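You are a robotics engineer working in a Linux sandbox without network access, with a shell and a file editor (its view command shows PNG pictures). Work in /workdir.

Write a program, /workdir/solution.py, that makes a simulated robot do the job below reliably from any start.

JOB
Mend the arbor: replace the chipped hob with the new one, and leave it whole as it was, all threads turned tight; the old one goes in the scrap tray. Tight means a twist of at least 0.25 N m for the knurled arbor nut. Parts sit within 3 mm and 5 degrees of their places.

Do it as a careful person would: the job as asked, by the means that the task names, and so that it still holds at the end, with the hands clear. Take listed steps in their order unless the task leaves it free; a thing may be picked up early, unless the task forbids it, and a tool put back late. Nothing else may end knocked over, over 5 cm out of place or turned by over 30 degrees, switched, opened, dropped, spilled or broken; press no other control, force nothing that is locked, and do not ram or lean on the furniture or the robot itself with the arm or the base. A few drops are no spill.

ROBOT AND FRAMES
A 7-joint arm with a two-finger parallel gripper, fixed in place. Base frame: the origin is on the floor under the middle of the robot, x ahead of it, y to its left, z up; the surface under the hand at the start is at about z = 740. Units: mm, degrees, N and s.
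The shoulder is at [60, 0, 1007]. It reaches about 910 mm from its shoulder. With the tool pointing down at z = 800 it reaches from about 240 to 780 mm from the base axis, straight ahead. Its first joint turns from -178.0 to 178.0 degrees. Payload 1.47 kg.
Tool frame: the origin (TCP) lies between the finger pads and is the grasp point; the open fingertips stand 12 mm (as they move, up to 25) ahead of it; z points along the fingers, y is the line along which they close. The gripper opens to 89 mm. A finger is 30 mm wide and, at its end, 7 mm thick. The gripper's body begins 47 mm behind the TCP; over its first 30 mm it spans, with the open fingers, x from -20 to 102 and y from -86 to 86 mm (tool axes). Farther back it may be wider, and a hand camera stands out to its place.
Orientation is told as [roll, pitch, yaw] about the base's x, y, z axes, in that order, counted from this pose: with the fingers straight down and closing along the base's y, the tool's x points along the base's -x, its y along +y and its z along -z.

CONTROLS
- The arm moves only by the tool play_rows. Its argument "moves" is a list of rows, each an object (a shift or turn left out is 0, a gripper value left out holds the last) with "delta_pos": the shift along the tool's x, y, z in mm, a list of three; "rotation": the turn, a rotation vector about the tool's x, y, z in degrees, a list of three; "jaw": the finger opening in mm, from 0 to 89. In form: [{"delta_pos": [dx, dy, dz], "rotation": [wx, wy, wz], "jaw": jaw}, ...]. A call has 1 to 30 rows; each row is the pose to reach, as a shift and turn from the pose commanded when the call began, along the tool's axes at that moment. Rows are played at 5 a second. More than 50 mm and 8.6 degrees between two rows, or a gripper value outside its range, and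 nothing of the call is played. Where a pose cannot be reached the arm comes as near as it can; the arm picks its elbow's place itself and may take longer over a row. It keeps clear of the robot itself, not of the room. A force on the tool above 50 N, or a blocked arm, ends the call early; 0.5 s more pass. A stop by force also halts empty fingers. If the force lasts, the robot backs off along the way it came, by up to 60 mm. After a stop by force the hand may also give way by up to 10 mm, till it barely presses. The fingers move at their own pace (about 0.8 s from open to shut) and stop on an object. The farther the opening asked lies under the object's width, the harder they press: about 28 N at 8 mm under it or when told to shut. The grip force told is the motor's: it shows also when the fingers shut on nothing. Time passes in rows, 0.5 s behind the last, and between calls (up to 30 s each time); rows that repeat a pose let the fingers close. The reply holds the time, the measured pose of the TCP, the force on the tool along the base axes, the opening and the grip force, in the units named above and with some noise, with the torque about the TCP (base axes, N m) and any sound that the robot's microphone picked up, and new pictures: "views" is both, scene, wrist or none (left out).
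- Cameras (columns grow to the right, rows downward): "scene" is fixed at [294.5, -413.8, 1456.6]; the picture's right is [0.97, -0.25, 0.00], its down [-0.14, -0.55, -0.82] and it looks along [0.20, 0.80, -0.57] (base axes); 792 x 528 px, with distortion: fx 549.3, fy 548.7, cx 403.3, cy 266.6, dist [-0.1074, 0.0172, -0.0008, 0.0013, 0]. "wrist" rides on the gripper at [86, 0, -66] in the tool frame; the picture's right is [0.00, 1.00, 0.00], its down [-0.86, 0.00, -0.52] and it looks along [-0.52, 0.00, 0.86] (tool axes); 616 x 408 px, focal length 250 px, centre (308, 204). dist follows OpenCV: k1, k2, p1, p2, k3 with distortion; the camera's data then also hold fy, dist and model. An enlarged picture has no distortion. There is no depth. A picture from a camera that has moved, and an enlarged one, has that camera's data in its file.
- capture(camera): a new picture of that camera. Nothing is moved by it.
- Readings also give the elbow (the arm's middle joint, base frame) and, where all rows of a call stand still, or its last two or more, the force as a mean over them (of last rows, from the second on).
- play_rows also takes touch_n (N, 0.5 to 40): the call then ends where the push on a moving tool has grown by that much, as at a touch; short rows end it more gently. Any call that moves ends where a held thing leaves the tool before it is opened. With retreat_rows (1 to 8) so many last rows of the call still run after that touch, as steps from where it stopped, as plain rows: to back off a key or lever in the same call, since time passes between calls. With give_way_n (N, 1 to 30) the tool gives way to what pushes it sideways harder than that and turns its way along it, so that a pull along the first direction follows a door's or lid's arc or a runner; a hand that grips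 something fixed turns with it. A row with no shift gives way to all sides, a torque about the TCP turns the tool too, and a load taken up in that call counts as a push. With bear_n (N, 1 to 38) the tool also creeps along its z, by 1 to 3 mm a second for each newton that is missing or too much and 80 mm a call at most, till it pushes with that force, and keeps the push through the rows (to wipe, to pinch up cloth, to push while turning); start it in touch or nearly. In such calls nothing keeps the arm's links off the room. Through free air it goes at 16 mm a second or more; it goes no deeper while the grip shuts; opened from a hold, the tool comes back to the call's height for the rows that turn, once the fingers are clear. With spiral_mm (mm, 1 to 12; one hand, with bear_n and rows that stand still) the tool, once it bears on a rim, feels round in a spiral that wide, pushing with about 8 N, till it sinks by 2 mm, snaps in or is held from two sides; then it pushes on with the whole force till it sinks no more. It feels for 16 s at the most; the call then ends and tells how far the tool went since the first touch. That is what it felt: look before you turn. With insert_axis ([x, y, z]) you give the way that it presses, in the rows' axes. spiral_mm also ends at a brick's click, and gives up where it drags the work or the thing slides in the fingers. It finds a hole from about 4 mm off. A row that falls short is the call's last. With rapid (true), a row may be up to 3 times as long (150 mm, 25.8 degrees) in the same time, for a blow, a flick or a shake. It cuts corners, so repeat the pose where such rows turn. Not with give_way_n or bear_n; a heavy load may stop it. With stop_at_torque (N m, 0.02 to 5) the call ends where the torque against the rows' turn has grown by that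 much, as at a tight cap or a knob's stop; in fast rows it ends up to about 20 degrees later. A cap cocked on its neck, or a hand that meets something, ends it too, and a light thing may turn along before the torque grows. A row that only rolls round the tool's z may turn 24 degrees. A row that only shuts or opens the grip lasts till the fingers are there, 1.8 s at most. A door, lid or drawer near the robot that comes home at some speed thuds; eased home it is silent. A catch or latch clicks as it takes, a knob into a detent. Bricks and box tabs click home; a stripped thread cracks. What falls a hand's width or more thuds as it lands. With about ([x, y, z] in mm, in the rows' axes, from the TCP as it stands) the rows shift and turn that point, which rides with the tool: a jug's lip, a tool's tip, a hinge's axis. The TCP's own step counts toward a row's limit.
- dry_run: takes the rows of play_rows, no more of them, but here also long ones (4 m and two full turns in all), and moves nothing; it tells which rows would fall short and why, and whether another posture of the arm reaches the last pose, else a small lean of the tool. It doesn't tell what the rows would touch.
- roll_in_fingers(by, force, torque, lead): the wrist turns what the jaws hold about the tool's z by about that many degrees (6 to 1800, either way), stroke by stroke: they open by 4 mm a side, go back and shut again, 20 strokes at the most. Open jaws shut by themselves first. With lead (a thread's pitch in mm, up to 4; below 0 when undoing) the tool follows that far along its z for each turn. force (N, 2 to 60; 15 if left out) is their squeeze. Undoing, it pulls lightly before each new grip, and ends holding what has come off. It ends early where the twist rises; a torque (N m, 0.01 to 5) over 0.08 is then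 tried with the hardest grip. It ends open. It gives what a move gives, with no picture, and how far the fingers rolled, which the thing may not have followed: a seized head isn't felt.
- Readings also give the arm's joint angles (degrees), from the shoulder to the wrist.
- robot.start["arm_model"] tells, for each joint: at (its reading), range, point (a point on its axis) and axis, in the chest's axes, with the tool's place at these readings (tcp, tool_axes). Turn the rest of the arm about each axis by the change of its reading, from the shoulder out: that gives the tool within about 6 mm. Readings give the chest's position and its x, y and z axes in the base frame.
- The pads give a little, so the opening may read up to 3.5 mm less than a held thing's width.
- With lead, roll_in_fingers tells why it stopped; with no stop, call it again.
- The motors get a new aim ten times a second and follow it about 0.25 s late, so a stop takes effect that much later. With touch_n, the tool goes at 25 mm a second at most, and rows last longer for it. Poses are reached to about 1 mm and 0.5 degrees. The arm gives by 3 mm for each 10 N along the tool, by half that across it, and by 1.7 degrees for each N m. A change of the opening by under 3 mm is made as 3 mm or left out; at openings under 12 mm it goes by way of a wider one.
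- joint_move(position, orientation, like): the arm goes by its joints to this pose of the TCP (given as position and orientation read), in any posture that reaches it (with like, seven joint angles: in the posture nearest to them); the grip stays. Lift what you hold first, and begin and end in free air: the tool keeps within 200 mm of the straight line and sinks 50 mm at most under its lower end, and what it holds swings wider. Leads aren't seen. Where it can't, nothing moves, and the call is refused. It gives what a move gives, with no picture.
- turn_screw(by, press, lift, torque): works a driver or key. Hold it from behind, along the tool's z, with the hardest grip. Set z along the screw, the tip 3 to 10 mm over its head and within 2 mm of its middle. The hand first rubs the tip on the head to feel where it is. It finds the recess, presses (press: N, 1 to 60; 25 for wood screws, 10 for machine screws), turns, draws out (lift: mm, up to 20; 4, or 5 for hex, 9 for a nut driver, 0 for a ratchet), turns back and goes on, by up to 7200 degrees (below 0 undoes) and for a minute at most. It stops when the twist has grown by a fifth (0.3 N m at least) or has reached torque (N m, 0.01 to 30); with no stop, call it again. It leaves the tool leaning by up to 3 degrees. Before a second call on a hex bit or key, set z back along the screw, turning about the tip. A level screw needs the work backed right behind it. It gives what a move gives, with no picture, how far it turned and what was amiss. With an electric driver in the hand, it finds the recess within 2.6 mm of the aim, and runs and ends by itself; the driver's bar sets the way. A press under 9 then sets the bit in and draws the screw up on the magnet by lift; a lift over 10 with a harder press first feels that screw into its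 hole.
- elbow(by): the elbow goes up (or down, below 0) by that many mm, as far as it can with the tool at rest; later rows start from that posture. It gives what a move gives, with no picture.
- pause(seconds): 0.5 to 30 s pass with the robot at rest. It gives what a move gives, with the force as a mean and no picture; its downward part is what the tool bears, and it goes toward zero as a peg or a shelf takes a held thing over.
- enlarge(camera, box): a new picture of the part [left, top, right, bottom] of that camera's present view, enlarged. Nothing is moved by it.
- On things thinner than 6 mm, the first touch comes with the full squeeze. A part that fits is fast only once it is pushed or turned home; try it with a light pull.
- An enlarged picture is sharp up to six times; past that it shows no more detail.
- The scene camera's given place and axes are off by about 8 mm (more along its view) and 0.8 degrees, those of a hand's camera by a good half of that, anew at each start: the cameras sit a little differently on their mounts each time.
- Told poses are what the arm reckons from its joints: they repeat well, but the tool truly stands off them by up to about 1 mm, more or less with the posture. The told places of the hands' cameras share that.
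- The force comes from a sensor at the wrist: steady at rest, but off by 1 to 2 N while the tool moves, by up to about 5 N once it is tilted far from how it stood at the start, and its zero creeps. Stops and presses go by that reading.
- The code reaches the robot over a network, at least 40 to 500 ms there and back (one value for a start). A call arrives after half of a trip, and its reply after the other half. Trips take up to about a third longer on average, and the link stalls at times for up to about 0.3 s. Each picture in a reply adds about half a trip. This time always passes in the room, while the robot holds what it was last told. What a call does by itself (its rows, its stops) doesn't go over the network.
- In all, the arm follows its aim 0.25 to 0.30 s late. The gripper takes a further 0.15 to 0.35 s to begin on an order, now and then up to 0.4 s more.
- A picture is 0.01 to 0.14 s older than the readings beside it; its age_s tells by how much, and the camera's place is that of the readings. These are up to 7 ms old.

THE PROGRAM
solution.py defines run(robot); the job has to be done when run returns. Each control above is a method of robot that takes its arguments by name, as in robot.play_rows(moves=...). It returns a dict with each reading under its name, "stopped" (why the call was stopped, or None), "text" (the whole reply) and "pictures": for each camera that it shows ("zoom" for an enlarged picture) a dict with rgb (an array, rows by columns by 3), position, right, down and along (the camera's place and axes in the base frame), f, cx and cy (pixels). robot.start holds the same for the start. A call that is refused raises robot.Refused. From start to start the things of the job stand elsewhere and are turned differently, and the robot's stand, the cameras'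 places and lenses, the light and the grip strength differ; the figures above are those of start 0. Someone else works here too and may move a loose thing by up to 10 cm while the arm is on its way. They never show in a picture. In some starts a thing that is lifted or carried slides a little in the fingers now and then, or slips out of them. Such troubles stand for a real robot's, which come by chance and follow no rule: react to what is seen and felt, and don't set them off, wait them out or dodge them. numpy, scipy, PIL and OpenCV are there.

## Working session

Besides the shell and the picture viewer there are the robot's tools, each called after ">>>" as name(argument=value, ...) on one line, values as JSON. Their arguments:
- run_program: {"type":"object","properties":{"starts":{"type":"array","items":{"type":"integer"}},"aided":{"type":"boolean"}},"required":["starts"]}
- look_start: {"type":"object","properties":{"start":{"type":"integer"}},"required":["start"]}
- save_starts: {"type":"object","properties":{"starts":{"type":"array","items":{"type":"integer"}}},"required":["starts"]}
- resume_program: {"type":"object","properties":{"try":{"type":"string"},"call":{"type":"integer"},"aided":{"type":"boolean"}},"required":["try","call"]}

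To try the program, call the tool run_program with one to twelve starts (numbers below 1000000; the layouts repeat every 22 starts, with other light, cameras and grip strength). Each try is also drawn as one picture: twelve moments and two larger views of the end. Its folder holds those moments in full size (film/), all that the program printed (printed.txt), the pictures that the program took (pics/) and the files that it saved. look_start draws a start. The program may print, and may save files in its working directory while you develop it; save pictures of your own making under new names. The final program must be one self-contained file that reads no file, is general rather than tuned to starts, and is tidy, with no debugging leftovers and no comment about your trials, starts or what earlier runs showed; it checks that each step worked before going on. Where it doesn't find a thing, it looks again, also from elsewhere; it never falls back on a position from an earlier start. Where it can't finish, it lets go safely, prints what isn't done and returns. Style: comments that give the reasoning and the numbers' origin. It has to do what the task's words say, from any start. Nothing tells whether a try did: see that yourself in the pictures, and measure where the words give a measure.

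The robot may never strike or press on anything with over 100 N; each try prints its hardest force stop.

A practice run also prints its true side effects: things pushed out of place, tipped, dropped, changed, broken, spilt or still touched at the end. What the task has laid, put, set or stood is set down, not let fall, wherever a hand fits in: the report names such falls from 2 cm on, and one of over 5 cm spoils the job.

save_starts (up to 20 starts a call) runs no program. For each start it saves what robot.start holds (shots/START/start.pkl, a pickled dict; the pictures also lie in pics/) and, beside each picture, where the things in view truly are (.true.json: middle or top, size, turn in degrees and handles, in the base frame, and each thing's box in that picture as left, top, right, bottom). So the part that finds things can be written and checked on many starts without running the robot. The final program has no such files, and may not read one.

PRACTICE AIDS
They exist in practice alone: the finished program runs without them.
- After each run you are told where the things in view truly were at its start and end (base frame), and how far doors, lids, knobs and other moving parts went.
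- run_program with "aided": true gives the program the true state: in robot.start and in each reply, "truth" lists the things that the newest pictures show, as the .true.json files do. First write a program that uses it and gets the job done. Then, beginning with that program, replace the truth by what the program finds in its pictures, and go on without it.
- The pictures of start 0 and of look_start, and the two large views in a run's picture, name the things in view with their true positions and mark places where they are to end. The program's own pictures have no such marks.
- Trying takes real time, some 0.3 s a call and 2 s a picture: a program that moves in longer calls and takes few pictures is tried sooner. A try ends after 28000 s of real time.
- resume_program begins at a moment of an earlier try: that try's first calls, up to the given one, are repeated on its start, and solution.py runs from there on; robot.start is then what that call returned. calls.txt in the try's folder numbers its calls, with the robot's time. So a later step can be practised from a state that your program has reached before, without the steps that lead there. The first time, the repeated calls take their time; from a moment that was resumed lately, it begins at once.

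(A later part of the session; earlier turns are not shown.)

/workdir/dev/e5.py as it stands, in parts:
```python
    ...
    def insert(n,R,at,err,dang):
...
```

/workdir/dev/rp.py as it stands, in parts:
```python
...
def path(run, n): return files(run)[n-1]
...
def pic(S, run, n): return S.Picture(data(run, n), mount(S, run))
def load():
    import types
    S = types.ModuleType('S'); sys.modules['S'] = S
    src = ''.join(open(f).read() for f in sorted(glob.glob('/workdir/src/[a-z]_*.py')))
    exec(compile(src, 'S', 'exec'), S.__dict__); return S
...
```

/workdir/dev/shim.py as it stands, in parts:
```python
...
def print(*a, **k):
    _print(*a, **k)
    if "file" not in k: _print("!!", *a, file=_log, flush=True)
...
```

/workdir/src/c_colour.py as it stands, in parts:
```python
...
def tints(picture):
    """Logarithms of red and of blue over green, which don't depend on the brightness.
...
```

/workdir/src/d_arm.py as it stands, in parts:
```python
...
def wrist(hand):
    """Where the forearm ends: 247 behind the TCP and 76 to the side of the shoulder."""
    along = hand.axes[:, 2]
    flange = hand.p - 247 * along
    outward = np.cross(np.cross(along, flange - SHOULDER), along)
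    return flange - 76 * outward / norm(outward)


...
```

>>> run_program(starts=[100,101,102,103,104,105,106,107,108,109,110,111])

```text
start 100: the program ran to its end; ended at 883 s after 495 calls; force stops 0; side effects: press spring0 tipped; press spring0 was pushed out of place; picture: runs/020_start100/film.png
truly, at the start (base frame, mm): milling arbor middle [541.0, 239.0, 838.0], turned -105.0 degrees; short spacing ring middle [541.0, 238.0, 812.0], turned 165.0 degrees; hob middle [580.0, 504.0, 772.0], turned -145.0 degrees; long spacing ring middle [541.0, 239.0, 869.0], turned 165.0 degrees; running bush middle [541.0, 239.0, 895.0], turned 165.0 degrees; medium spacing ring middle [541.0, 239.0, 918.0], turned 165.0 degrees; knurled arbor nut middle [541.0, 239.0, 936.0], turned -105.0 degrees; chipped hob middle [541.0, 239.0, 838.0], turned 165.0 degrees; scrap tray top [572.0, 2.0, 744.0], turned -97.0 degrees
truly, at the end (base frame, mm): milling arbor middle [541.0, 239.0, 838.0], turned -105.0 degrees; short spacing ring middle [541.0, 239.0, 812.0], turned 165.0 degrees; hob middle [541.0, 239.0, 838.0], turned 166.0 degrees; long spacing ring middle [541.0, 238.0, 869.0], turned 165.0 degrees; running bush middle [541.0, 238.0, 895.0], turned 165.0 degrees; medium spacing ring middle [541.0, 238.0, 918.0], turned 165.0 degrees; knurled arbor nut middle [541.0, 239.0, 936.0], turned -166.0 degrees; chipped hob middle [573.0, 5.0, 764.0], turned 144.0 degrees; scrap tray top [572.0, 2.0, 744.0], turned -97.0 degrees; scrap tray middle [572.0, 2.0, 755.0], turned -97.0 degrees; arbor parts board middle [623.0, 462.0, 746.0], turned -92.0 degrees
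medium ring: it slipped out of the fingers; looking again
The arbor is whole again with the new hob, and the old one is in the scrap tray.

start 101: the program ran to its end; ended at 717 s after 475 calls; force stops 0; side effects: none; picture: runs/020_start101/film.png
truly, at the start (base frame, mm): milling arbor middle [534.0, 43.0, 838.0], turned -85.0 degrees; short spacing ring middle [535.0, 43.0, 812.0], turned -175.0 degrees; hob middle [482.0, 206.0, 772.0], turned 76.0 degrees; long spacing ring middle [535.0, 43.0, 869.0], turned -175.0 degrees; running bush middle [535.0, 43.0, 895.0], turned -175.0 degrees; medium spacing ring middle [535.0, 43.0, 918.0], turned -175.0 degrees; knurled arbor nut middle [534.0, 43.0, 936.0], turned -85.0 degrees; chipped hob middle [534.0, 43.0, 838.0], turned -175.0 degrees; scrap tray top [616.0, -140.0, 744.0], turned -73.0 degrees; urethane spring middle [449.0, -119.0, 770.0], turned -97.0 degrees; scrap tray middle [616.0, -140.0, 755.0], turned -73.0 degrees
truly, at the end (base frame, mm): milling arbor middle [534.0, 43.0, 838.0], turned -85.0 degrees; short spacing ring middle [535.0, 42.0, 812.0], turned -176.0 degrees; hob middle [535.0, 42.0, 838.0], turned -177.0 degrees; long spacing ring middle [535.0, 43.0, 869.0], turned -177.0 degrees; running bush middle [535.0, 43.0, 895.0], turned -176.0 degrees; medium spacing ring middle [535.0, 43.0, 918.0], turned -176.0 degrees; knurled arbor nut middle [534.0, 43.0, 936.0], turned -146.0 degrees; chipped hob middle [616.0, -135.0, 764.0], turned 168.0 degrees; scrap tray top [616.0, -140.0, 744.0], turned -73.0 degrees; urethane spring middle [449.0, -119.0, 770.0], turned -97.0 degrees; arbor parts board middle [581.0, 300.0, 746.0], turned -91.0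 degrees; scrap tray middle [616.0, -140.0, 755.0], turned -73.0 degrees; arbor leaflet middle [880.0, 52.0, 873.0], turned -82.0 degrees
The arbor is whole again with the new hob, and the old one is in the scrap tray.

start 102: the program ran to its end; ended at 796 s after 471 calls; force stops 0; side effects: none; picture: runs/020_start102/film.png
truly, at the start (base frame, mm): milling arbor middle [460.0, 448.0, 838.0], turned -109.0 degrees; short spacing ring middle [460.0, 448.0, 812.0], turned 161.0 degrees; hob middle [303.0, 589.0, 772.0], turned -75.0 degrees; long spacing ring middle [460.0, 448.0, 869.0], turned 161.0 degrees; running bush middle [460.0, 448.0, 895.0], turned 161.0 degrees; medium spacing ring middle [460.0, 448.0, 918.0], turned 161.0 degrees; knurled arbor nut middle [460.0, 448.0, 936.0], turned -109.0 degrees; chipped hob middle [460.0, 448.0, 838.0], turned 161.0 degrees; scrap tray top [730.0, 359.0, 744.0], turned -52.0 degrees
truly, at the end (base frame, mm): milling arbor middle [460.0, 448.0, 838.0], turned -109.0 degrees; short spacing ring middle [460.0, 448.0, 812.0], turned 161.0 degrees; hob middle [460.0, 448.0, 838.0], turned 160.0 degrees; long spacing ring middle [460.0, 448.0, 869.0], turned 160.0 degrees; running bush middle [460.0, 448.0, 895.0], turned 162.0 degrees; medium spacing ring middle [460.0, 448.0, 918.0], turned 162.0 degrees; knurled arbor nut middle [460.0, 448.0, 936.0], turned -168.0 degrees; chipped hob middle [723.0, 359.0, 764.0], turned 138.0 degrees; scrap tray top [730.0, 359.0, 744.0], turned -52.0 degrees; urethane spring middle [540.0, 308.0, 770.0], turned -59.0 degrees
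truly, parts that move: brown postal box left side turns from 90 (shut) to 0 (open) degrees: 0 at the start, 0 to 0 on the way, 0 at the end; brown postal box left front ear turns from 90 (shut) to 0 (open) degrees: 0 at the start, 0 to 0 on the way, 0 at the end
The arbor is whole again with the new hob, and the old one is in the scrap tray.

start 103: the program ran to its end; ended at 713 s after 498 calls; force stops 0; side effects: none; picture: runs/020_start103/film.png
truly, at the start (base frame, mm): milling arbor middle [401.0, -378.0, 838.0], turned -178.0 degrees; short spacing ring middle [401.0, -378.0, 812.0], turned 92.0 degrees; hob middle [524.0, -221.0, 767.0], turned 44.0 degrees; long spacing ring middle [401.0, -378.0, 869.0], turned 92.0 degrees; running bush middle [401.0, -378.0, 895.0], turned 92.0 degrees; medium spacing ring middle [401.0, -378.0, 918.0], turned 92.0 degrees; knurled arbor nut middle [401.0, -378.0, 936.0], turned -178.0 degrees; chipped hob middle [401.0, -378.0, 838.0], turned 92.0 degrees; scrap tray top [342.0, -655.0, 744.0], turned -123.0 degrees
truly, at the end (base frame, mm): milling arbor middle [401.0, -378.0, 838.0], turned -178.0 degrees; short spacing ring middle [401.0, -378.0, 812.0], turned 92.0 degrees; hob middle [401.0, -378.0, 838.0], turned 92.0 degrees; long spacing ring middle [401.0, -378.0, 869.0], turned 92.0 degrees; running bush middle [401.0, -378.0, 895.0], turned 92.0 degrees; medium spacing ring middle [401.0, -378.0, 918.0], turned 92.0 degrees; knurled arbor nut middle [401.0, -378.0, 936.0], turned 122.0 degrees; chipped hob middle [348.0, -651.0, 764.0], turned 77.0 degrees; scrap tray top [342.0, -655.0, 744.0], turned -123.0 degrees; urethane spring middle [297.0, -488.0, 770.0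], turned -143.0 degrees; arbor parts board middle [685.0, -277.0, 746.0], turned -135.0 degrees
The arbor is whole again with the new hob, and the old one is in the scrap tray.

start 104: the program ran to its end; ended at 634 s after 449 calls; force stops 0; side effects: none; picture: runs/020_start104/film.png
truly, at the start (base frame, mm): milling arbor middle [639.0, 284.0, 838.0], turned -31.0 degrees; short spacing ring middle [639.0, 284.0, 812.0], turned -121.0 degrees; hob middle [410.0, 363.0, 772.0], turned -108.0 degrees; long spacing ring middle [639.0, 284.0, 869.0], turned -121.0 degrees; running bush middle [639.0, 284.0, 895.0], turned -121.0 degrees; medium spacing ring middle [639.0, 284.0, 918.0], turned -121.0 degrees; knurled arbor nut middle [639.0, 284.0, 936.0], turned -31.0 degrees; chipped hob middle [639.0, 284.0, 838.0], turned -121.0 degrees; scrap tray top [761.0, 75.0, 744.0], turned -87.0 degrees
truly, at the end (base frame, mm): milling arbor middle [639.0, 284.0, 838.0], turned -31.0 degrees; short spacing ring middle [639.0, 284.0, 812.0], turned -121.0 degrees; hob middle [639.0, 284.0, 838.0], turned -120.0 degrees; long spacing ring middle [639.0, 284.0, 869.0], turned -120.0 degrees; running bush middle [639.0, 284.0, 895.0], turned -120.0 degrees; medium spacing ring middle [639.0, 284.0, 918.0], turned -119.0 degrees; knurled arbor nut middle [639.0, 284.0, 936.0], turned -93.0 degrees; chipped hob middle [758.0, 78.0, 764.0], turned -138.0 degrees; scrap tray top [761.0, 75.0, 744.0], turned -87.0 degrees; urethane spring middle [583.0, 70.0, 770.0], turned -64.0 degrees; arbor parts board middle [459.0, 471.0, 746.0], turned -42.0 degrees
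The arbor is whole again with the new hob, and the old one is in the scrap tray.

start 105: the program ran to its end; ended at 65 s after 45 calls; force stops 0; side effects: none; picture: runs/020_start105/film.png
truly, at the start (base frame, mm): milling arbor middle [567.0, 423.0, 838.0], turned -71.0 degrees; short spacing ring middle [567.0, 423.0, 812.0], turned -161.0 degrees; hob middle [319.0, 492.0, 763.0], turned 70.0 degrees; long spacing ring middle [567.0, 423.0, 869.0], turned -161.0 degrees; running bush middle [567.0, 423.0, 895.0], turned -161.0 degrees; medium spacing ring middle [567.0, 423.0, 918.0], turned -161.0 degrees; knurled arbor nut middle [567.0, 423.0, 936.0], turned -71.0 degrees; chipped hob middle [567.0, 423.0, 838.0], turned -161.0 degrees; scrap tray top [748.0, 269.0, 744.0], turned -39.0 degrees
truly, at the end (base frame, mm): milling arbor middle [567.0, 423.0, 838.0], turned -71.0 degrees; short spacing ring middle [567.0, 423.0, 812.0], turned -161.0 degrees; hob middle [319.0, 492.0, 763.0], turned 70.0 degrees; long spacing ring middle [567.0, 423.0, 869.0], turned -161.0 degrees; running bush middle [567.0, 423.0, 895.0], turned -161.0 degrees; medium spacing ring middle [567.0, 423.0, 918.0], turned -161.0 degrees; knurled arbor nut middle [567.0, 423.0, 936.0], turned -71.0 degrees; chipped hob middle [567.0, 423.0, 838.0], turned -161.0 degrees; scrap tray top [748.0, 269.0, 744.0], turned -39.0 degrees; urethane spring middle [541.0, 241.0, 770.0], turned -64.0 degrees; scrap tray middle [748.0, 269.0, 755.0], turned -39.0 degrees
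Stopped: there is no room on the bench.
Not done: remove the nut, remove the medium ring, remove the bush, remove the long ring, remove the chipped hob, refit the new hob, refit the long ring, refit the bush, refit the medium ring, refit the nut

start 106: the program ran to its end; ended at 677 s after 475 calls; force stops 0; side effects: none; picture: runs/020_start106/film.png
truly, at the start (base frame, mm): milling arbor middle [569.0, 208.0, 838.0], turned -73.0 degrees; short spacing ring middle [569.0, 208.0, 812.0], turned -163.0 degrees; hob middle [622.0, 393.0, 772.0], turned -72.0 degrees; long spacing ring middle [569.0, 208.0, 869.0], turned -163.0 degrees; running bush middle [569.0, 208.0, 895.0], turned -163.0 degrees; medium spacing ring middle [569.0, 208.0, 918.0], turned -163.0 degrees; knurled arbor nut middle [569.0, 208.0, 936.0], turned -73.0 degrees; chipped hob middle [569.0, 208.0, 838.0], turned -163.0 degrees; scrap tray top [568.0, 0.0, 744.0], turned -82.0 degrees; urethane spring middle [414.0, 63.0, 770.0], turned -104.0 degrees
truly, at the end (base frame, mm): milling arbor middle [569.0, 208.0, 838.0], turned -73.0 degrees; short spacing ring middle [569.0, 207.0, 812.0], turned -164.0 degrees; hob middle [569.0, 208.0, 838.0], turned -163.0 degrees; long spacing ring middle [569.0, 208.0, 869.0], turned -163.0 degrees; running bush middle [569.0, 208.0, 895.0], turned -162.0 degrees; medium spacing ring middle [569.0, 208.0, 918.0], turned -163.0 degrees; knurled arbor nut middle [569.0, 208.0, 936.0], turned -122.0 degrees; chipped hob middle [568.0, 2.0, 764.0], turned 179.0 degrees; scrap tray top [568.0, 0.0, 744.0], turned -82.0 degrees; urethane spring middle [414.0, 63.0, 770.0], turned -104.0 degrees; scrap tray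 middle [568.0, 0.0, 755.0], turned -82.0 degrees; arbor parts board middle [577.0, 474.0, 746.0], turned -79.0 degrees
The arbor is whole again with the new hob, and the old one is in the scrap tray.

start 107: the program ran to its end; ended at 793 s after 528 calls; force stops 0; side effects: none; picture: runs/020_start107/film.png
truly, at the start (base frame, mm): milling arbor middle [670.0, 122.0, 838.0], turned -117.0 degrees; short spacing ring middle [670.0, 122.0, 812.0], turned 153.0 degrees; hob middle [441.0, 303.0, 763.0], turned -42.0 degrees; long spacing ring middle [670.0, 122.0, 869.0], turned 153.0 degrees; running bush middle [670.0, 122.0, 895.0], turned 153.0 degrees; medium spacing ring middle [670.0, 122.0, 918.0], turned 153.0 degrees; knurled arbor nut middle [670.0, 122.0, 936.0], turned -117.0 degrees; chipped hob middle [670.0, 122.0, 838.0], turned 153.0 degrees; scrap tray top [648.0, -109.0, 744.0], turned -79.0 degrees
truly, at the end (base frame, mm): milling arbor middle [670.0, 122.0, 838.0], turned -117.0 degrees; short spacing ring middle [670.0, 122.0, 812.0], turned 152.0 degrees; hob middle [670.0, 123.0, 838.0], turned 153.0 degrees; long spacing ring middle [670.0, 122.0, 869.0], turned 152.0 degrees; running bush middle [670.0, 122.0, 895.0], turned 150.0 degrees; medium spacing ring middle [670.0, 123.0, 918.0], turned 152.0 degrees; knurled arbor nut middle [670.0, 122.0, 936.0], turned -164.0 degrees; chipped hob middle [647.0, -112.0, 764.0], turned 24.0 degrees; scrap tray top [648.0, -109.0, 744.0], turned -79.0 degrees; urethane spring middle [478.0, -16.0, 770.0], turned -99.0 degrees; scrap tray middle [648.0, -109.0, 755.0], turned -79.0 degrees; arbor parts board middle [608.0, 406.0, 746.0], turned -101.0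 degrees
chipped hob: it met no level place to stand on; looking again
chipped hob: it met no level place to stand on; looking again
chipped hob: it met no level place to stand on; looking again
chipped hob: it slipped out of the fingers; looking again
The arbor is whole again with the new hob, and the old one is in the scrap tray.

start 108: the program ran to its end; ended at 694 s after 471 calls; force stops 0; side effects: none; picture: runs/020_start108/film.png
truly, at the start (base frame, mm): milling arbor middle [565.0, 459.0, 838.0], turned -39.0 degrees; short spacing ring middle [565.0, 460.0, 812.0], turned -129.0 degrees; hob middle [238.0, 517.0, 772.0], turned 51.0 degrees; long spacing ring middle [565.0, 460.0, 869.0], turned -129.0 degrees; running bush middle [565.0, 460.0, 895.0], turned -129.0 degrees; medium spacing ring middle [565.0, 460.0, 918.0], turned -129.0 degrees; knurled arbor nut middle [565.0, 459.0, 936.0], turned -39.0 degrees; chipped hob middle [565.0, 459.0, 838.0], turned -129.0 degrees; scrap tray top [676.0, 292.0, 744.0], turned -48.0 degrees
truly, at the end (base frame, mm): milling arbor middle [565.0, 459.0, 838.0], turned -39.0 degrees; short spacing ring middle [565.0, 459.0, 812.0], turned -129.0 degrees; hob middle [564.0, 459.0, 838.0], turned -129.0 degrees; long spacing ring middle [565.0, 460.0, 869.0], turned -129.0 degrees; running bush middle [565.0, 459.0, 895.0], turned -129.0 degrees; medium spacing ring middle [565.0, 460.0, 918.0], turned -129.0 degrees; knurled arbor nut middle [565.0, 459.0, 936.0], turned -113.0 degrees; chipped hob middle [670.0, 289.0, 764.0], turned -156.0 degrees; scrap tray top [676.0, 292.0, 744.0], turned -48.0 degrees; urethane spring middle [507.0, 243.0, 770.0], turned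 -59.0 degrees; scrap tray middle [676.0, 292.0, 755.0], turned -48.0 degrees
The arbor is whole again with the new hob, and the old one is in the scrap tray.

start 109: the program ran to its end; ended at 694 s after 490 calls; force stops 0; side effects: none; picture: runs/020_start109/film.png
truly, at the start (base frame, mm): milling arbor middle [344.0, 451.0, 838.0], turned -61.0 degrees; short spacing ring middle [344.0, 451.0, 812.0], turned -151.0 degrees; hob middle [177.0, 590.0, 772.0], turned 69.0 degrees; long spacing ring middle [344.0, 451.0, 869.0], turned -151.0 degrees; running bush middle [344.0, 451.0, 895.0], turned -151.0 degrees; medium spacing ring middle [344.0, 451.0, 918.0], turned -151.0 degrees; knurled arbor nut middle [344.0, 451.0, 936.0], turned -61.0 degrees; chipped hob middle [344.0, 451.0, 838.0], turned -151.0 degrees; scrap tray top [595.0, 412.0, 744.0], turned -52.0 degrees
truly, at the end (base frame, mm): milling arbor middle [344.0, 451.0, 838.0], turned -61.0 degrees; short spacing ring middle [343.0, 452.0, 812.0], turned -151.0 degrees; hob middle [344.0, 451.0, 838.0], turned -149.0 degrees; long spacing ring middle [344.0, 451.0, 869.0], turned -150.0 degrees; running bush middle [344.0, 451.0, 895.0], turned -150.0 degrees; medium spacing ring middle [344.0, 451.0, 918.0], turned -149.0 degrees; knurled arbor nut middle [344.0, 451.0, 936.0], turned -120.0 degrees; chipped hob middle [590.0, 411.0, 764.0], turned -179.0 degrees; scrap tray top [595.0, 412.0, 744.0], turned -52.0 degrees; urethane spring middle [433.0, 313.0, 770.0], turned -52.0 degrees; arbor parts board middle [211.0, 682.0, 746.0], turned -34.0 degrees
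bush: the fingers missed it; looking again
The arbor is whole again with the new hob, and the old one is in the scrap tray.

start 110: the program ran to its end; ended at 750 s after 446 calls; force stops 0; side effects: none; picture: runs/020_start110/film.png
truly, at the start (base frame, mm): milling arbor middle [616.0, 318.0, 838.0], turned -99.0 degrees; short spacing ring middle [616.0, 318.0, 812.0], turned 171.0 degrees; hob middle [449.0, 509.0, 772.0], turned -128.0 degrees; long spacing ring middle [616.0, 318.0, 869.0], turned 171.0 degrees; running bush middle [616.0, 318.0, 895.0], turned 171.0 degrees; medium spacing ring middle [616.0, 318.0, 918.0], turned 171.0 degrees; knurled arbor nut middle [616.0, 318.0, 936.0], turned -99.0 degrees; chipped hob middle [616.0, 318.0, 838.0], turned 171.0 degrees; scrap tray top [593.0, 90.0, 744.0], turned -67.0 degrees; urethane spring middle [425.0, 162.0, 770.0], turned -97.0 degrees
truly, at the end (base frame, mm): milling arbor middle [616.0, 318.0, 838.0], turned -99.0 degrees; short spacing ring middle [616.0, 318.0, 812.0], turned 171.0 degrees; hob middle [616.0, 318.0, 838.0], turned 171.0 degrees; long spacing ring middle [616.0, 318.0, 869.0], turned 171.0 degrees; running bush middle [616.0, 318.0, 895.0], turned 172.0 degrees; medium spacing ring middle [616.0, 318.0, 918.0], turned 171.0 degrees; knurled arbor nut middle [616.0, 318.0, 936.0], turned -155.0 degrees; chipped hob middle [593.0, 94.0, 764.0], turned 155.0 degrees; scrap tray top [593.0, 90.0, 744.0], turned -67.0 degrees; urethane spring middle [425.0, 162.0, 770.0], turned -97.0 degrees; scrap tray middle [593.0, 90.0, 755.0], turned -67.0 degrees
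The arbor is whole again with the new hob, and the old one is in the scrap tray.

start 111: the program ran to its end; ended at 686 s after 471 calls; force stops 0; side effects: none; picture: runs/020_start111/film.png
truly, at the start (base frame, mm): milling arbor middle [617.0, -236.0, 838.0], turned -81.0 degrees; short spacing ring middle [618.0, -236.0, 812.0], turned -171.0 degrees; hob middle [629.0, -46.0, 772.0], turned -33.0 degrees; long spacing ring middle [618.0, -236.0, 869.0], turned -171.0 degrees; running bush middle [617.0, -236.0, 895.0], turned -171.0 degrees; medium spacing ring middle [618.0, -236.0, 918.0], turned -171.0 degrees; knurled arbor nut middle [617.0, -236.0, 936.0], turned -81.0 degrees; chipped hob middle [617.0, -236.0, 838.0], turned -171.0 degrees; scrap tray top [563.0, -451.0, 744.0], turned -104.0 degrees
truly, at the end (base frame, mm): milling arbor middle [617.0, -236.0, 838.0], turned -81.0 degrees; short spacing ring middle [617.0, -236.0, 812.0], turned -171.0 degrees; hob middle [617.0, -236.0, 838.0], turned -171.0 degrees; long spacing ring middle [617.0, -236.0, 869.0], turned -172.0 degrees; running bush middle [617.0, -236.0, 895.0], turned -171.0 degrees; medium spacing ring middle [617.0, -236.0, 918.0], turned -171.0 degrees; knurled arbor nut middle [617.0, -236.0, 936.0], turned -142.0 degrees; chipped hob middle [562.0, -452.0, 764.0], turned 173.0 degrees; scrap tray top [563.0, -451.0, 744.0], turned -104.0 degrees; urethane spring middle [414.0, -342.0, 770.0], turned -110.0 degrees; arbor parts board middle [637.0, 21.0, 746.0], turned -100.0 degrees; scrap tray middle [563.0, -451.0, 755.0], turned -104.0 degrees; arbor leaflet middle [883.0, -225.0, 873.0], turned -98.0 degrees
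The arbor is whole again with the new hob, and the old one is in the scrap tray.
```

```bash
cd /workdir; mkdir -p keep; for s in 100 105 107 109; do cp -r runs/020_start$s keep/; done; grep -v '^    ' runs/020_start105/log.txt | cut -c1-170
```

```text
  .1 joint_movestraighten<survey<mend  p[ 131.9  473.9 1080.1] F[ 0.  -0.1  0. ] T[0.02, 0.0, 0.0] 88.7 j[75, 0, 5, 98, 0, 81, 0] t3 
  .2 fly<travel<look_from  p[ 479.2  325.6 1098.3] F[ 0.5  0.3 -0.2] T[-0.04, 0.06, 0.01] 88.7 j[51, -5, -12, 108, -1, 57, 1] t6 
  .3 capture pic1
  .4 fly<travel<look_from  p[ 582.7  405.9 1099.1] F[0.5 0.5 0. ] T[-0.06, 0.06, 0.0] 88.7 j[51, 23, -19, 73, 9, 65, -4] t8 
  .5 capture pic2
  .6 fly<travel<look_from  p[ 368.4  239.7 1098.2] F[0.6 0.3 0.1] T[-0.04, 0.09, 0.01] 88.7 j[55, -34, -13, 131, -10, 61, 8] t10 
  .7 capture pic3
  .8 elbowfly<travel<look_from  p[ 368.8  240.  1098.1] F[0.6 0.3 0. ] T[-0.04, 0.08, 0.01] 88.7 j[55, -34, -13, 131, -10, 61, 8] t11 
  .9 fly<travel<look_from  p[ 636.7  131.3 1099.3] F[0.6 0.4 0.1] T[-0.06, 0.1, -0.01] 88.7 j[41, 7, -30, 94, 4, 59, -3] t14 
  .10 capture pic4
  .11 fly<travel<look_from  p[ 329.8  527.1 1098.7] F[0.7 0.2 0. ] T[-0.03, 0.1, 0.03] 88.7 j[71, 6, -9, 94, 1, 59, 0] t18 
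  .12 capture pic5
  .13 fly<travel<look_from  p[ 587.9  -91.6 1098. ] F[ 0.6  0.5 -0.2] T[-0.07, 0.08, -0.02] 88.7 j[37, -6, -44, 107, -5, 57, 4] t23 
  .14 fly<travel<look_from  p[ 566.1 -156.  1098.4] F[ 0.4  0.3 -0.1] T[-0.05, 0.05, -0.02] 88.7 j[33, -8, -46, 108, -8, 57, 5] t24 
  .15 capture pic6
  .16 elbowfly<travel<look_from  p[ 566.3 -155.8 1098.5] F[ 0.4  0.4 -0.1] T[-0.06, 0.04, -0.02] 88.7 j[33, -8, -46, 108, -8, 57, 5] t25 
  .17 fly<travel<look_from  p[ 526.6  379.  1003.9] F[ 0.8  0.3 -0.1] T[-0.03, 0.1, 0.02] 88.7 j[58, 10, -21, 105, 5, 44, -3] t29 
  .18 enlarge pic7
  .19 fly<travel<look_from  p[586.6 364.3 979. ] F[ 0.4 -0.1 -0.2] T[0.02, 0.05, 0.02] 88.7 j[34, 31, -9, 74, 26, 73, -90] t32 
  .20 enlarge pic8
  .21 fly<travel<look_from  p[519.1 449.8 979.7] F[ 0.1  0.2 -0.1] T[-0.03, 0.01, -0.01] 88.7 j[78, 38, -41, 73, 4, 70, 74] t38 
  .22 fly<travel<look_from  p[519.1 449.8 979.9] F[ 0.1  0.2 -0.1] T[-0.01, 0.0, 0.0] 88.7 j[78, 38, -41, 73, 4, 70, 73] t38 
  .23 enlarge pic9
  .24 elbowfly<travel<look_from  p[520.2 449.1 979.4] F[ 0.1  0.4 -0.1] T[-0.04, 0.02, -0.02] 88.7 j[55, 32, -6, 73, -17, 72, 85] t40 
  .25 fly<travel<look_from  p[552.6 413.4 989.8] F[ 0.1 -0.1 -0.2] T[0.02, 0.01, 0.0] 88.7 j[34, 36, 9, 61, -5, 81, 2] t43 
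  .26 enlarge pic10
  .27 fly<travel<look_from  p[554.  409.7 988.3] F[ 1.4  0.5 -0.3] T[-0.04, 0.13, 0.05] 88.7 j[31, 11, 7, 121, -9, 2, 7] t45 
  .28 enlarge pic11
* calibrate True [-0.8 -2.2 -4.5] [-0.1 -0.  -0.5] [567.3 422.7 936. ] None
  .29 fly<travel<look_from  p[ 376.4  263.7 1098.8] F[0.8 0.4 0.1] T[-0.07, 0.1, 0.01] 88.7 j[28, -29, 9, 128, 6, 60, -5] t48 
  .30 capture pic12
  .31 elbowfly<travel<look_from  p[ 376.7  263.6 1098.9] F[0.7 0.5 0. ] T[-0.06, 0.1, 0.0] 88.7 j[28, -29, 9, 128, 6, 60, -5] t49 
  .32 fly<travel<look_from  p[ 564.1  419.5 1081.8] F[ 1.3  1.  -0.4] T[-0.06, 0.08, 0.02] 88.7 j[27, 6, 12, 114, -5, 9, 4] t51 
  .33 capture pic13
== remove nut call 33
  .34 fly<travel<look_from  p[376.5 228.4 991.4] F[ 0.5  0.5 -0.2] T[-0.07, 0.06, 0.0] 88.7 j[27, -31, 7, 148, 6, 42, -4] t54 
  .35 fly<travel<look_from  p[376.3 228.2 868.4] F[ 0.6  0.2 -0.1] T[-0.03, 0.06, 0.01] 88.7 j[27, -16, 9, 159, 7, 16, -5] t55 
  .36 capture pic14
  .37 fly<travel<look_from  p[327.2 362.  868.8] F[ 0.6  0.2 -0.2] T[-0.01, 0.07, 0.02] 88.7 j[35, -5, 18, 148, 4, 17, -2] t57 
  .38 capture pic15
  .39 fly<travel<look_from  p[338.  281.  868.2] F[ 0.5  0.2 -0.1] T[-0.02, 0.06, 0.01] 88.7 j[34, -15, 12, 158, 10, 16, -8] t59 
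  .40 capture pic16
  .41 fly<travel<look_from  p[401.8 175.8 868.9] F[ 0.5  0.4 -0.2] T[-0.05, 0.06, 0.0] 88.7 j[21, -17, 7, 160, 6, 17, -4] t60 
  .42 capture pic17
!! Stopped: there is no room on the bench.
!! Not done: remove the nut, remove the medium ring, remove the bush, remove the long ring, remove the chipped hob, refit the new hob, refit the long ring, refit the bush
== free_hand nut call 42
  .43 set_jaws<free_hand<run  p[401.6 175.9 868.9] F[ 0.6  0.4 -0.1] T[-0.06, 0.06, -0.01] 58.0 j[21, -17, 7, 160, 6, 17, -4] t62 
  .44 straighten<free_hand<run  p[ 400.9  175.3 1080.2] F[0.6 0.3 0. ] T[-0.04, 0.08, 0.01] 58.0 j[20, -34, 5, 135, 4, 58, -3] t64 
  .45 joint_movestraighten<free_hand<run  p[ 487.3  219.8 1080. ] F[ 0.1  0.  -0.1] T[0.01, 0.0, 0.0] 58.0 j[25, 0, 1, 98, 0, 81, 0] t65 
== end calls 45 pics 17 cpu 2
```

View /workdir/runs/020_start105/film.png

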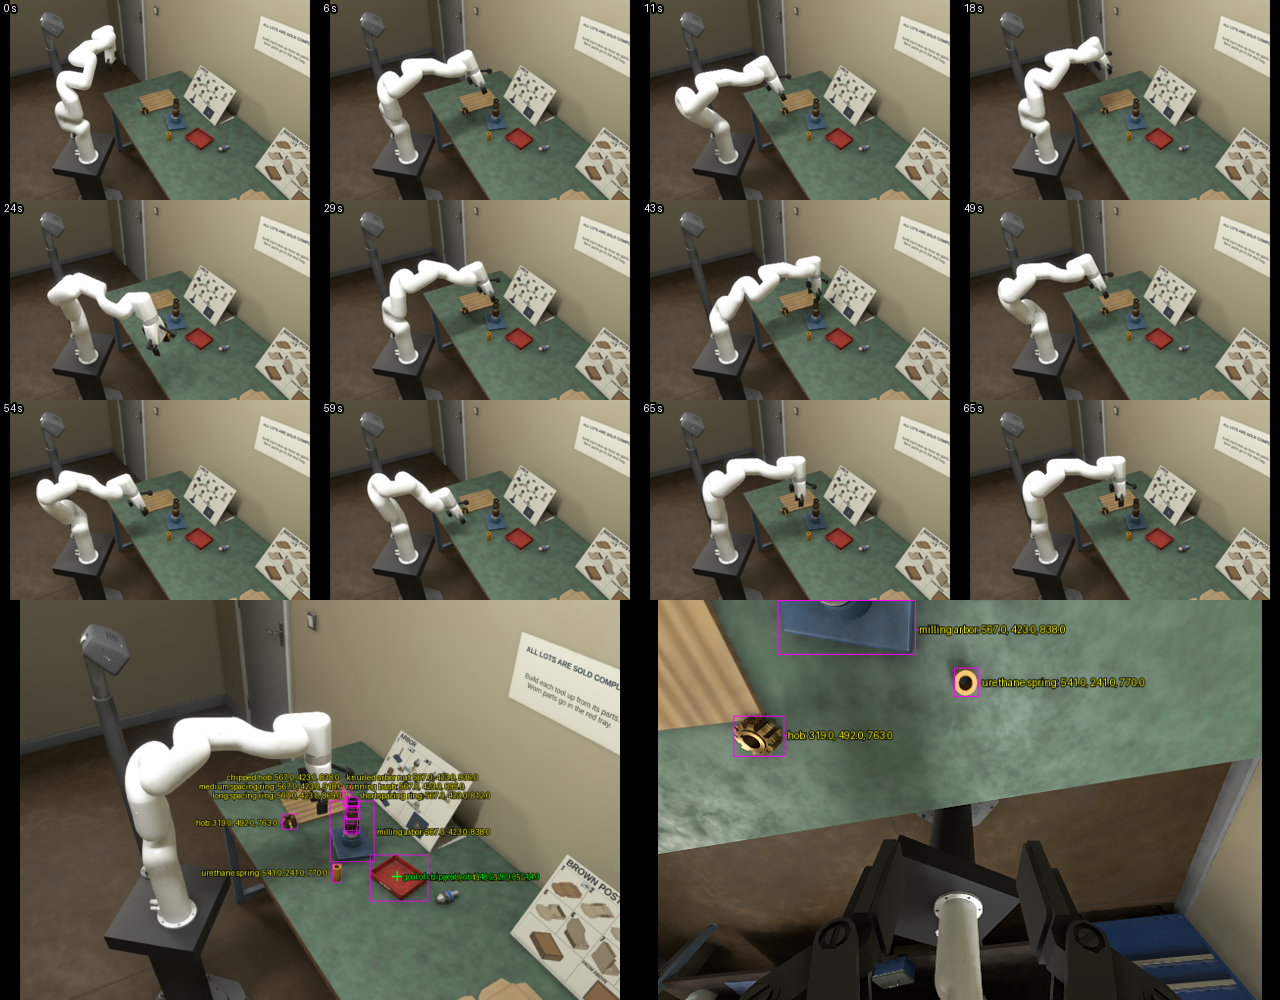

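```bash
cd /workdir; cat dev/rp.py; cat dev/mont.py; cat > dev/g1.py <<'EOF'
import sys; sys.path.insert(0,'/workdir/dev')
import rp, numpy as np, cv2
S=rp.load()
rows=[]
for K in (1,2,14,15,16,17):
    p=rp.pic(S,'020_start105',K)
    rgb=np.clip(np.exp(p.log)-10,0,255).astype(np.uint8)
    red,blue=np.moveaxis(S.tints(p),2,0); b=p.log.mean(2)
    g=(np.abs(red)<.14)&(np.abs(blue)<.15)&(b>3.2)
    bl=(blue>.27)&(red<.15)&(b>3.2)
    m=rgb.copy(); m[g]=(0,200,0); m[bl]=(0,0,255)
    rows.append(np.hstack([rgb,m]))
im=np.vstack([np.hstack(rows[i:i+2]) for i in (0,2,4)])
cv2.imwrite('/tmp/g1.png',cv2.resize(im,None,fx=.65,fy=.65,interpolation=cv2.INTER_AREA)[...,::-1])
EOF
python3 dev/g1.py
```

```text
"""helpers: pictures of a run by their number in log.txt"""
import glob, json, re, sys, numpy as np
from PIL import Image
def files(run):
    return [f for f in sorted(glob.glob(f'/workdir/runs/{run}/pics/*.png') or glob.glob(f'/workdir/keep/{run}/pics/*.png'), key=lambda f: (int(f.split('/')[-1].split('_')[0]), f)) if not f.split('/')[-1].startswith('000')]
def path(run, n): return files(run)[n-1]
def data(run, n):
    f = path(run, n); d = json.load(open(f[:-4] + '.json'))
    d['rgb'] = np.array(Image.open(f).convert('RGB')); return d
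def mount(S, run):
    l = [l for l in open(f'/workdir/runs/{run}/log.txt') if l.startswith('* calibrate True')][0]
    v = re.findall(r'\[([^\]]*)\]', l)
    a = [np.array([float(x) for x in s.replace(',', ' ').split()]) for s in v[:2]]
    return S.Pose(a[0], S.turn(a[1]))
def pic(S, run, n): return S.Picture(data(run, n), mount(S, run))
def load():
    import types
    S = types.ModuleType('S'); sys.modules['S'] = S
    src = ''.join(open(f).read() for f in sorted(glob.glob('/workdir/src/[a-z]_*.py')))
    exec(compile(src, 'S', 'exec'), S.__dict__); return S
if __name__ == '__main__':
    print(' '.join(path(a.split(':')[0], int(a.split(':')[1])) for a in sys.argv[1:]))
import sys,glob
from PIL import Image,ImageDraw
out=sys.argv[1]; cols=int(sys.argv[2]); w=int(sys.argv[3]); fs=sys.argv[4:]
h=w*2//3
M=Image.new('RGB',(w*cols,h*((len(fs)+cols-1)//cols)))
for i,f in enumerate(fs):
    im=Image.open(f).convert('RGB'); s=min(w/im.width,h/im.height); im=im.resize((int(im.width*s),int(im.height*s)),Image.LANCZOS)
    ImageDraw.Draw(im).text((3,3),'/'.join(f.split('/')[-3:]),fill=(255,255,0))
    M.paste(im,((i%cols)*w,(i//cols)*h))
M.save(out)
```

View /tmp/g1.png

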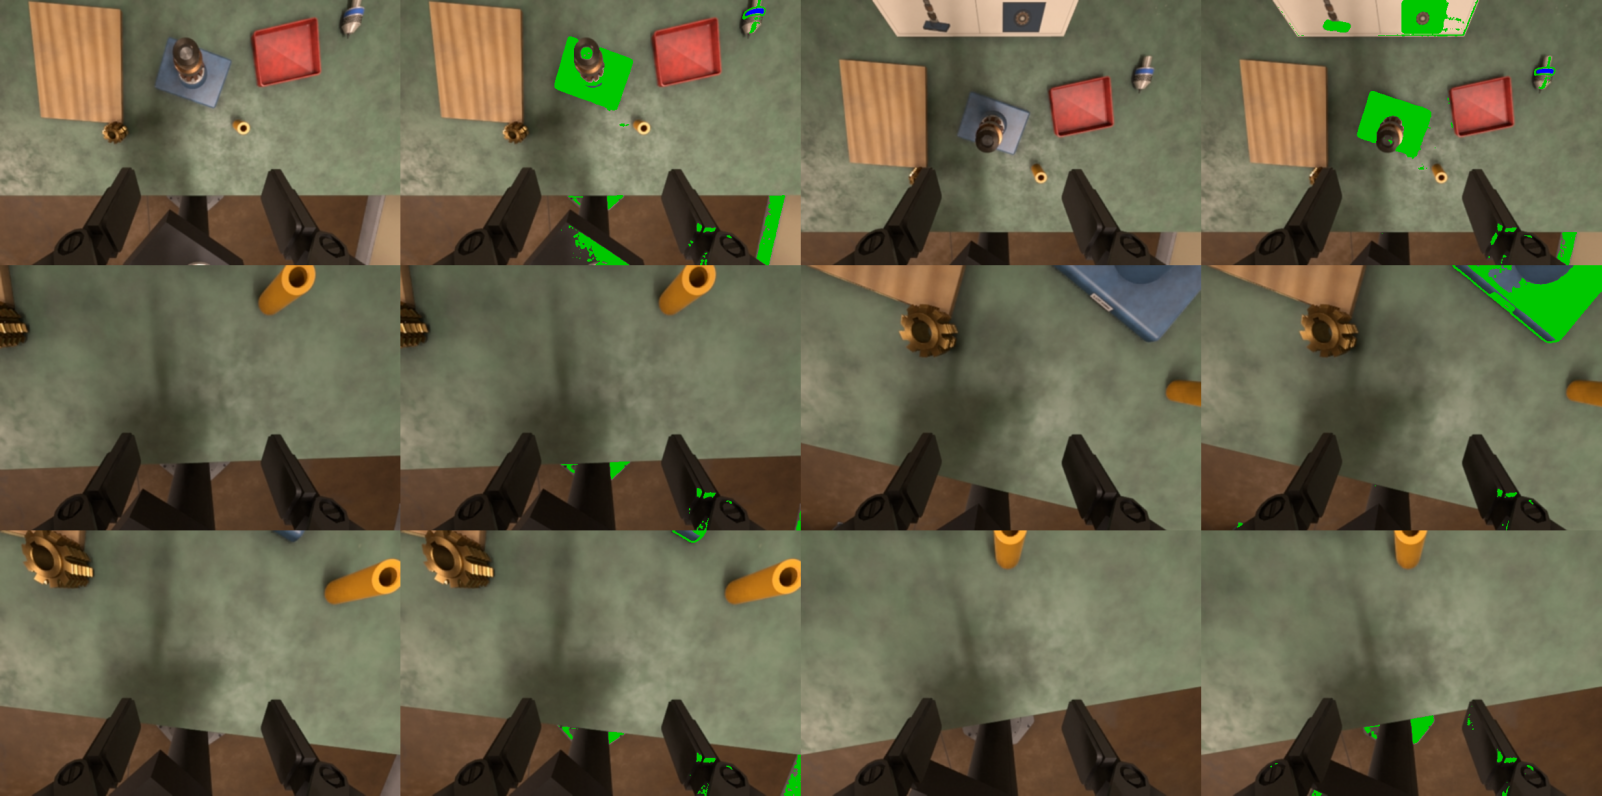

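>>> save_starts(starts=[2000,2001,2002,2003,2004,2005,2006,2007,2008,2009,2010,2011,2012,2013,2014,2015,2016,2017,2018,2019])

```text
shots/2000: start.pkl, pics/000_scene.true.json, pics/000_wrist.true.json
shots/2001: start.pkl, pics/000_scene.true.json, pics/000_wrist.true.json
shots/2002: start.pkl, pics/000_scene.true.json, pics/000_wrist.true.json
shots/2003: start.pkl, pics/000_scene.true.json, pics/000_wrist.true.json
shots/2004: start.pkl, pics/000_scene.true.json, pics/000_wrist.true.json
shots/2005: start.pkl, pics/000_scene.true.json, pics/000_wrist.true.json
shots/2006: start.pkl, pics/000_scene.true.json, pics/000_wrist.true.json
shots/2007: start.pkl, pics/000_scene.true.json, pics/000_wrist.true.json
shots/2008: start.pkl, pics/000_scene.true.json, pics/000_wrist.true.json
shots/2009: start.pkl, pics/000_scene.true.json, pics/000_wrist.true.json
shots/2010: start.pkl, pics/000_scene.true.json, pics/000_wrist.true.json
shots/2011: start.pkl, pics/000_scene.true.json, pics/000_wrist.true.json
shots/2012: start.pkl, pics/000_scene.true.json, pics/000_wrist.true.json
shots/2013: start.pkl, pics/000_scene.true.json, pics/000_wrist.true.json
shots/2014: start.pkl, pics/000_scene.true.json, pics/000_wrist.true.json
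shots/2015: start.pkl, pics/000_scene.true.json, pics/000_wrist.true.json
shots/2016: start.pkl, pics/000_scene.true.json, pics/000_wrist.true.json
shots/2017: start.pkl, pics/000_scene.true.json, pics/000_wrist.true.json
shots/2018: start.pkl, pics/000_scene.true.json, pics/000_wrist.true.json
shots/2019: start.pkl, pics/000_scene.true.json, pics/000_wrist.true.json
```

```bash
cd /workdir; ls shots | wc -l; ls shots | tr '\n' ' '; cat > dev/g2.py <<'EOF'
import sys,glob,json; sys.path.insert(0,'/workdir/dev')
import rp, numpy as np, cv2
from PIL import Image
np.set_printoptions(precision=3,suppress=True)
for d in sorted(glob.glob('/workdir/runs/0[12][089]_*')):
    fs=sorted(glob.glob(d+'/pics/*wrist.png'))
    if not fs: continue
    out=[]
    for f in fs[:40]:
        rgb=np.array(Image.open(f).convert('RGB')); lg=np.log(cv2.GaussianBlur(rgb.astype(np.float32),(0,0),1.1)+10)[:232]
        t=lg[...,[0,2]]-lg[...,[1]]
        b=(t[...,0]<0.02)&(t.sum(2)<-0.15)&(lg.mean(2)>3.5)
        if b.sum()>5000: out.append(np.r_[np.median(t[b],0),np.median(lg[b].mean(1))])
    out=np.array(out); print(d[-12:],len(out),np.median(out,0),out.min(0)-np.median(out,0),out.max(0)-np.median(out,0))
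EOF
python3 dev/g2.py
```

```text
60
0 1 10 11 12 13 14 15 16 17 18 19 2 20 2000 2001 2002 2003 2004 2005 2006 2007 2008 2009 2010 2011 2012 2013 2014 2015 2016 2017 2018 2019 21 22 23 24 25 26 27 28 29 3 30 31 32 33 34 35 36 37 38 39 4 5 6 7 8 9 /018_start18 35 [-0.104 -0.157  4.665] [-0.009 -0.012 -0.128] [0.004 0.009 0.168]
/018_start24 33 [-0.098 -0.19   4.739] [-0.013 -0.017 -0.102] [0.009 0.01  0.104]
/018_start28 40 [-0.137 -0.199  4.624] [-0.01  -0.016 -0.187] [0.01  0.005 0.108]
/018_start29 40 [-0.132 -0.148  4.768] [-0.017 -0.024 -0.118] [0.021 0.007 0.143]
/018_start30 33 [-0.129 -0.191  4.691] [-0.011 -0.014 -0.163] [0.015 0.008 0.147]
/018_start31 40 [-0.192 -0.107  4.701] [-0.01  -0.018 -0.122] [0.013 0.008 0.139]
/018_start32 40 [-0.114 -0.25   5.041] [-0.01  -0.012 -0.138] [0.006 0.006 0.15 ]
/018_start33 33 [-0.127 -0.167  4.798] [-0.012 -0.016 -0.076] [0.014 0.007 0.1  ]
/018_start34 38 [-0.147 -0.165  4.86 ] [-0.008 -0.011 -0.148] [0.008 0.01  0.151]
/018_start35 33 [-0.118 -0.199  4.68 ] [-0.013 -0.015 -0.075] [0.012 0.01  0.171]
/018_start36 33 [-0.16  -0.175  4.791] [-0.018 -0.027 -0.135] [0.003 0.012 0.143]
/018_start37 38 [-0.133 -0.206  4.716] [-0.015 -0.015 -0.148] [0.01  0.012 0.113]
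/019_start32 40 [-0.113 -0.249  5.062] [-0.011 -0.013 -0.159] [0.009 0.003 0.123]
/019_start38 40 [-0.112 -0.204  4.715] [-0.014 -0.017 -0.139] [0.006 0.004 0.09 ]
/019_start39 40 [-0.13  -0.162  4.731] [-0.013 -0.018 -0.147] [0.004 0.005 0.129]
/019_start40 40 [-0.181 -0.145  4.667] [-0.008 -0.007 -0.107] [0.013 0.016 0.086]
/019_start41 40 [-0.117 -0.222  4.392] [-0.01  -0.01  -0.085] [0.008 0.01  0.124]
/019_start42 40 [-0.105 -0.142  4.808] [-0.013 -0.018 -0.153] [0.008 0.004 0.077]
/019_start43 40 [-0.195 -0.108  4.748] [-0.012 -0.015 -0.196] [0.004 0.006 0.159]
/019_start44 40 [-0.114 -0.179  4.668] [-0.009 -0.009 -0.132] [0.01 0.01 0.15]
/019_start45 40 [-0.155 -0.134  4.765] [-0.011 -0.016 -0.121] [0.011 0.009 0.132]
/019_start46 40 [-0.158 -0.108  4.627] [-0.013 -0.017 -0.103] [0.009 0.007 0.103]
020_start100 39 [-0.111 -0.23   4.563] [-0.011 -0.01  -0.102] [0.015 0.014 0.131]
020_start101 33 [-0.151 -0.179  4.576] [-0.013 -0.016 -0.129] [0.008 0.007 0.095]
020_start102 33 [-0.115 -0.229  4.789] [-0.014 -0.015 -0.196] [0.006 0.006 0.179]
020_start103 36 [-0.186 -0.146  4.658] [-0.013 -0.016 -0.151] [0.016 0.01  0.098]
020_start104 33 [-0.103 -0.218  4.783] [-0.015 -0.016 -0.144] [0.009 0.009 0.091]
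020_start105 13 [-0.033 -0.218  4.702] [-0.009 -0.016 -0.14 ] [0.011 0.007 0.091]
020_start106 35 [-0.151 -0.136  4.693] [-0.009 -0.014 -0.18 ] [0.008 0.009 0.147]
020_start107 40 [-0.116 -0.229  4.851] [-0.011 -0.016 -0.166] [0.008 0.006 0.109]
020_start108 35 [-0.085 -0.239  4.571] [-0.011 -0.015 -0.154] [0.018 0.008 0.139]
020_start109 38 [-0.128 -0.165  4.607] [-0.012 -0.018 -0.109] [0.018 0.007 0.136]
020_start110 32 [-0.103 -0.16   4.577] [-0.008 -0.013 -0.117] [0.009 0.009 0.116]
020_start111 36 [-0.128 -0.138  4.748] [-0.015 -0.017 -0.144] [0.011 0.008 0.12 ]
```

>>> save_starts(starts=[2020,2021,2022,2023,2024,2025,2026,2027,2028,2029,2030,2031,2032,2033,2034,2035,2036,2037,2038,2039])

```text
shots/2020: start.pkl, pics/000_scene.true.json, pics/000_wrist.true.json
shots/2021: start.pkl, pics/000_scene.true.json, pics/000_wrist.true.json
shots/2022: start.pkl, pics/000_scene.true.json, pics/000_wrist.true.json
shots/2023: start.pkl, pics/000_scene.true.json, pics/000_wrist.true.json
shots/2024: start.pkl, pics/000_scene.true.json, pics/000_wrist.true.json
shots/2025: start.pkl, pics/000_scene.true.json, pics/000_wrist.true.json
shots/2026: start.pkl, pics/000_scene.true.json, pics/000_wrist.true.json
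shots/2027: start.pkl, pics/000_scene.true.json, pics/000_wrist.true.json
shots/2028: start.pkl, pics/000_scene.true.json, pics/000_wrist.true.json
shots/2029: start.pkl, pics/000_scene.true.json, pics/000_wrist.true.json
shots/2030: start.pkl, pics/000_scene.true.json, pics/000_wrist.true.json
shots/2031: start.pkl, pics/000_scene.true.json, pics/000_wrist.true.json
shots/2032: start.pkl, pics/000_scene.true.json, pics/000_wrist.true.json
shots/2033: start.pkl, pics/000_scene.true.json, pics/000_wrist.true.json
shots/2034: start.pkl, pics/000_scene.true.json, pics/000_wrist.true.json
shots/2035: start.pkl, pics/000_scene.true.json, pics/000_wrist.true.json
shots/2036: start.pkl, pics/000_scene.true.json, pics/000_wrist.true.json
shots/2037: start.pkl, pics/000_scene.true.json, pics/000_wrist.true.json
shots/2038: start.pkl, pics/000_scene.true.json, pics/000_wrist.true.json
shots/2039: start.pkl, pics/000_scene.true.json, pics/000_wrist.true.json
```

>>> save_starts(starts=[2040,2041,2042,2043,2044,2045,2046,2047,2048,2049,2050,2051,2052,2053,2054,2055,2056,2057,2058,2059])

```text
shots/2040: start.pkl, pics/000_scene.true.json, pics/000_wrist.true.json
shots/2041: start.pkl, pics/000_scene.true.json, pics/000_wrist.true.json
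shots/2042: start.pkl, pics/000_scene.true.json, pics/000_wrist.true.json
shots/2043: start.pkl, pics/000_scene.true.json, pics/000_wrist.true.json
shots/2044: start.pkl, pics/000_scene.true.json, pics/000_wrist.true.json
shots/2045: start.pkl, pics/000_scene.true.json, pics/000_wrist.true.json
shots/2046: start.pkl, pics/000_scene.true.json, pics/000_wrist.true.json
shots/2047: start.pkl, pics/000_scene.true.json, pics/000_wrist.true.json
shots/2048: start.pkl, pics/000_scene.true.json, pics/000_wrist.true.json
shots/2049: start.pkl, pics/000_scene.true.json, pics/000_wrist.true.json
shots/2050: start.pkl, pics/000_scene.true.json, pics/000_wrist.true.json
shots/2051: start.pkl, pics/000_scene.true.json, pics/000_wrist.true.json
shots/2052: start.pkl, pics/000_scene.true.json, pics/000_wrist.true.json
shots/2053: start.pkl, pics/000_scene.true.json, pics/000_wrist.true.json
shots/2054: start.pkl, pics/000_scene.true.json, pics/000_wrist.true.json
shots/2055: start.pkl, pics/000_scene.true.json, pics/000_wrist.true.json
shots/2056: start.pkl, pics/000_scene.true.json, pics/000_wrist.true.json
shots/2057: start.pkl, pics/000_scene.true.json, pics/000_wrist.true.json
shots/2058: start.pkl, pics/000_scene.true.json, pics/000_wrist.true.json
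shots/2059: start.pkl, pics/000_scene.true.json, pics/000_wrist.true.json
```

>>> save_starts(starts=[2060,2061,2062,2063,2064,2065,2066,2067,2068,2069,2070,2071,2072,2073,2074,2075,2076,2077,2078,2079])

```text
shots/2060: start.pkl, pics/000_scene.true.json, pics/000_wrist.true.json
shots/2061: start.pkl, pics/000_scene.true.json, pics/000_wrist.true.json
shots/2062: start.pkl, pics/000_scene.true.json, pics/000_wrist.true.json
shots/2063: start.pkl, pics/000_scene.true.json, pics/000_wrist.true.json
shots/2064: start.pkl, pics/000_scene.true.json, pics/000_wrist.true.json
shots/2065: start.pkl, pics/000_scene.true.json, pics/000_wrist.true.json
shots/2066: start.pkl, pics/000_scene.true.json, pics/000_wrist.true.json
shots/2067: start.pkl, pics/000_scene.true.json, pics/000_wrist.true.json
shots/2068: start.pkl, pics/000_scene.true.json, pics/000_wrist.true.json
shots/2069: start.pkl, pics/000_scene.true.json, pics/000_wrist.true.json
shots/2070: start.pkl, pics/000_scene.true.json, pics/000_wrist.true.json
shots/2071: start.pkl, pics/000_scene.true.json, pics/000_wrist.true.json
shots/2072: start.pkl, pics/000_scene.true.json, pics/000_wrist.true.json
shots/2073: start.pkl, pics/000_scene.true.json, pics/000_wrist.true.json
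shots/2074: start.pkl, pics/000_scene.true.json, pics/000_wrist.true.json
shots/2075: start.pkl, pics/000_scene.true.json, pics/000_wrist.true.json
shots/2076: start.pkl, pics/000_scene.true.json, pics/000_wrist.true.json
shots/2077: start.pkl, pics/000_scene.true.json, pics/000_wrist.true.json
shots/2078: start.pkl, pics/000_scene.true.json, pics/000_wrist.true.json
shots/2079: start.pkl, pics/000_scene.true.json, pics/000_wrist.true.json
```

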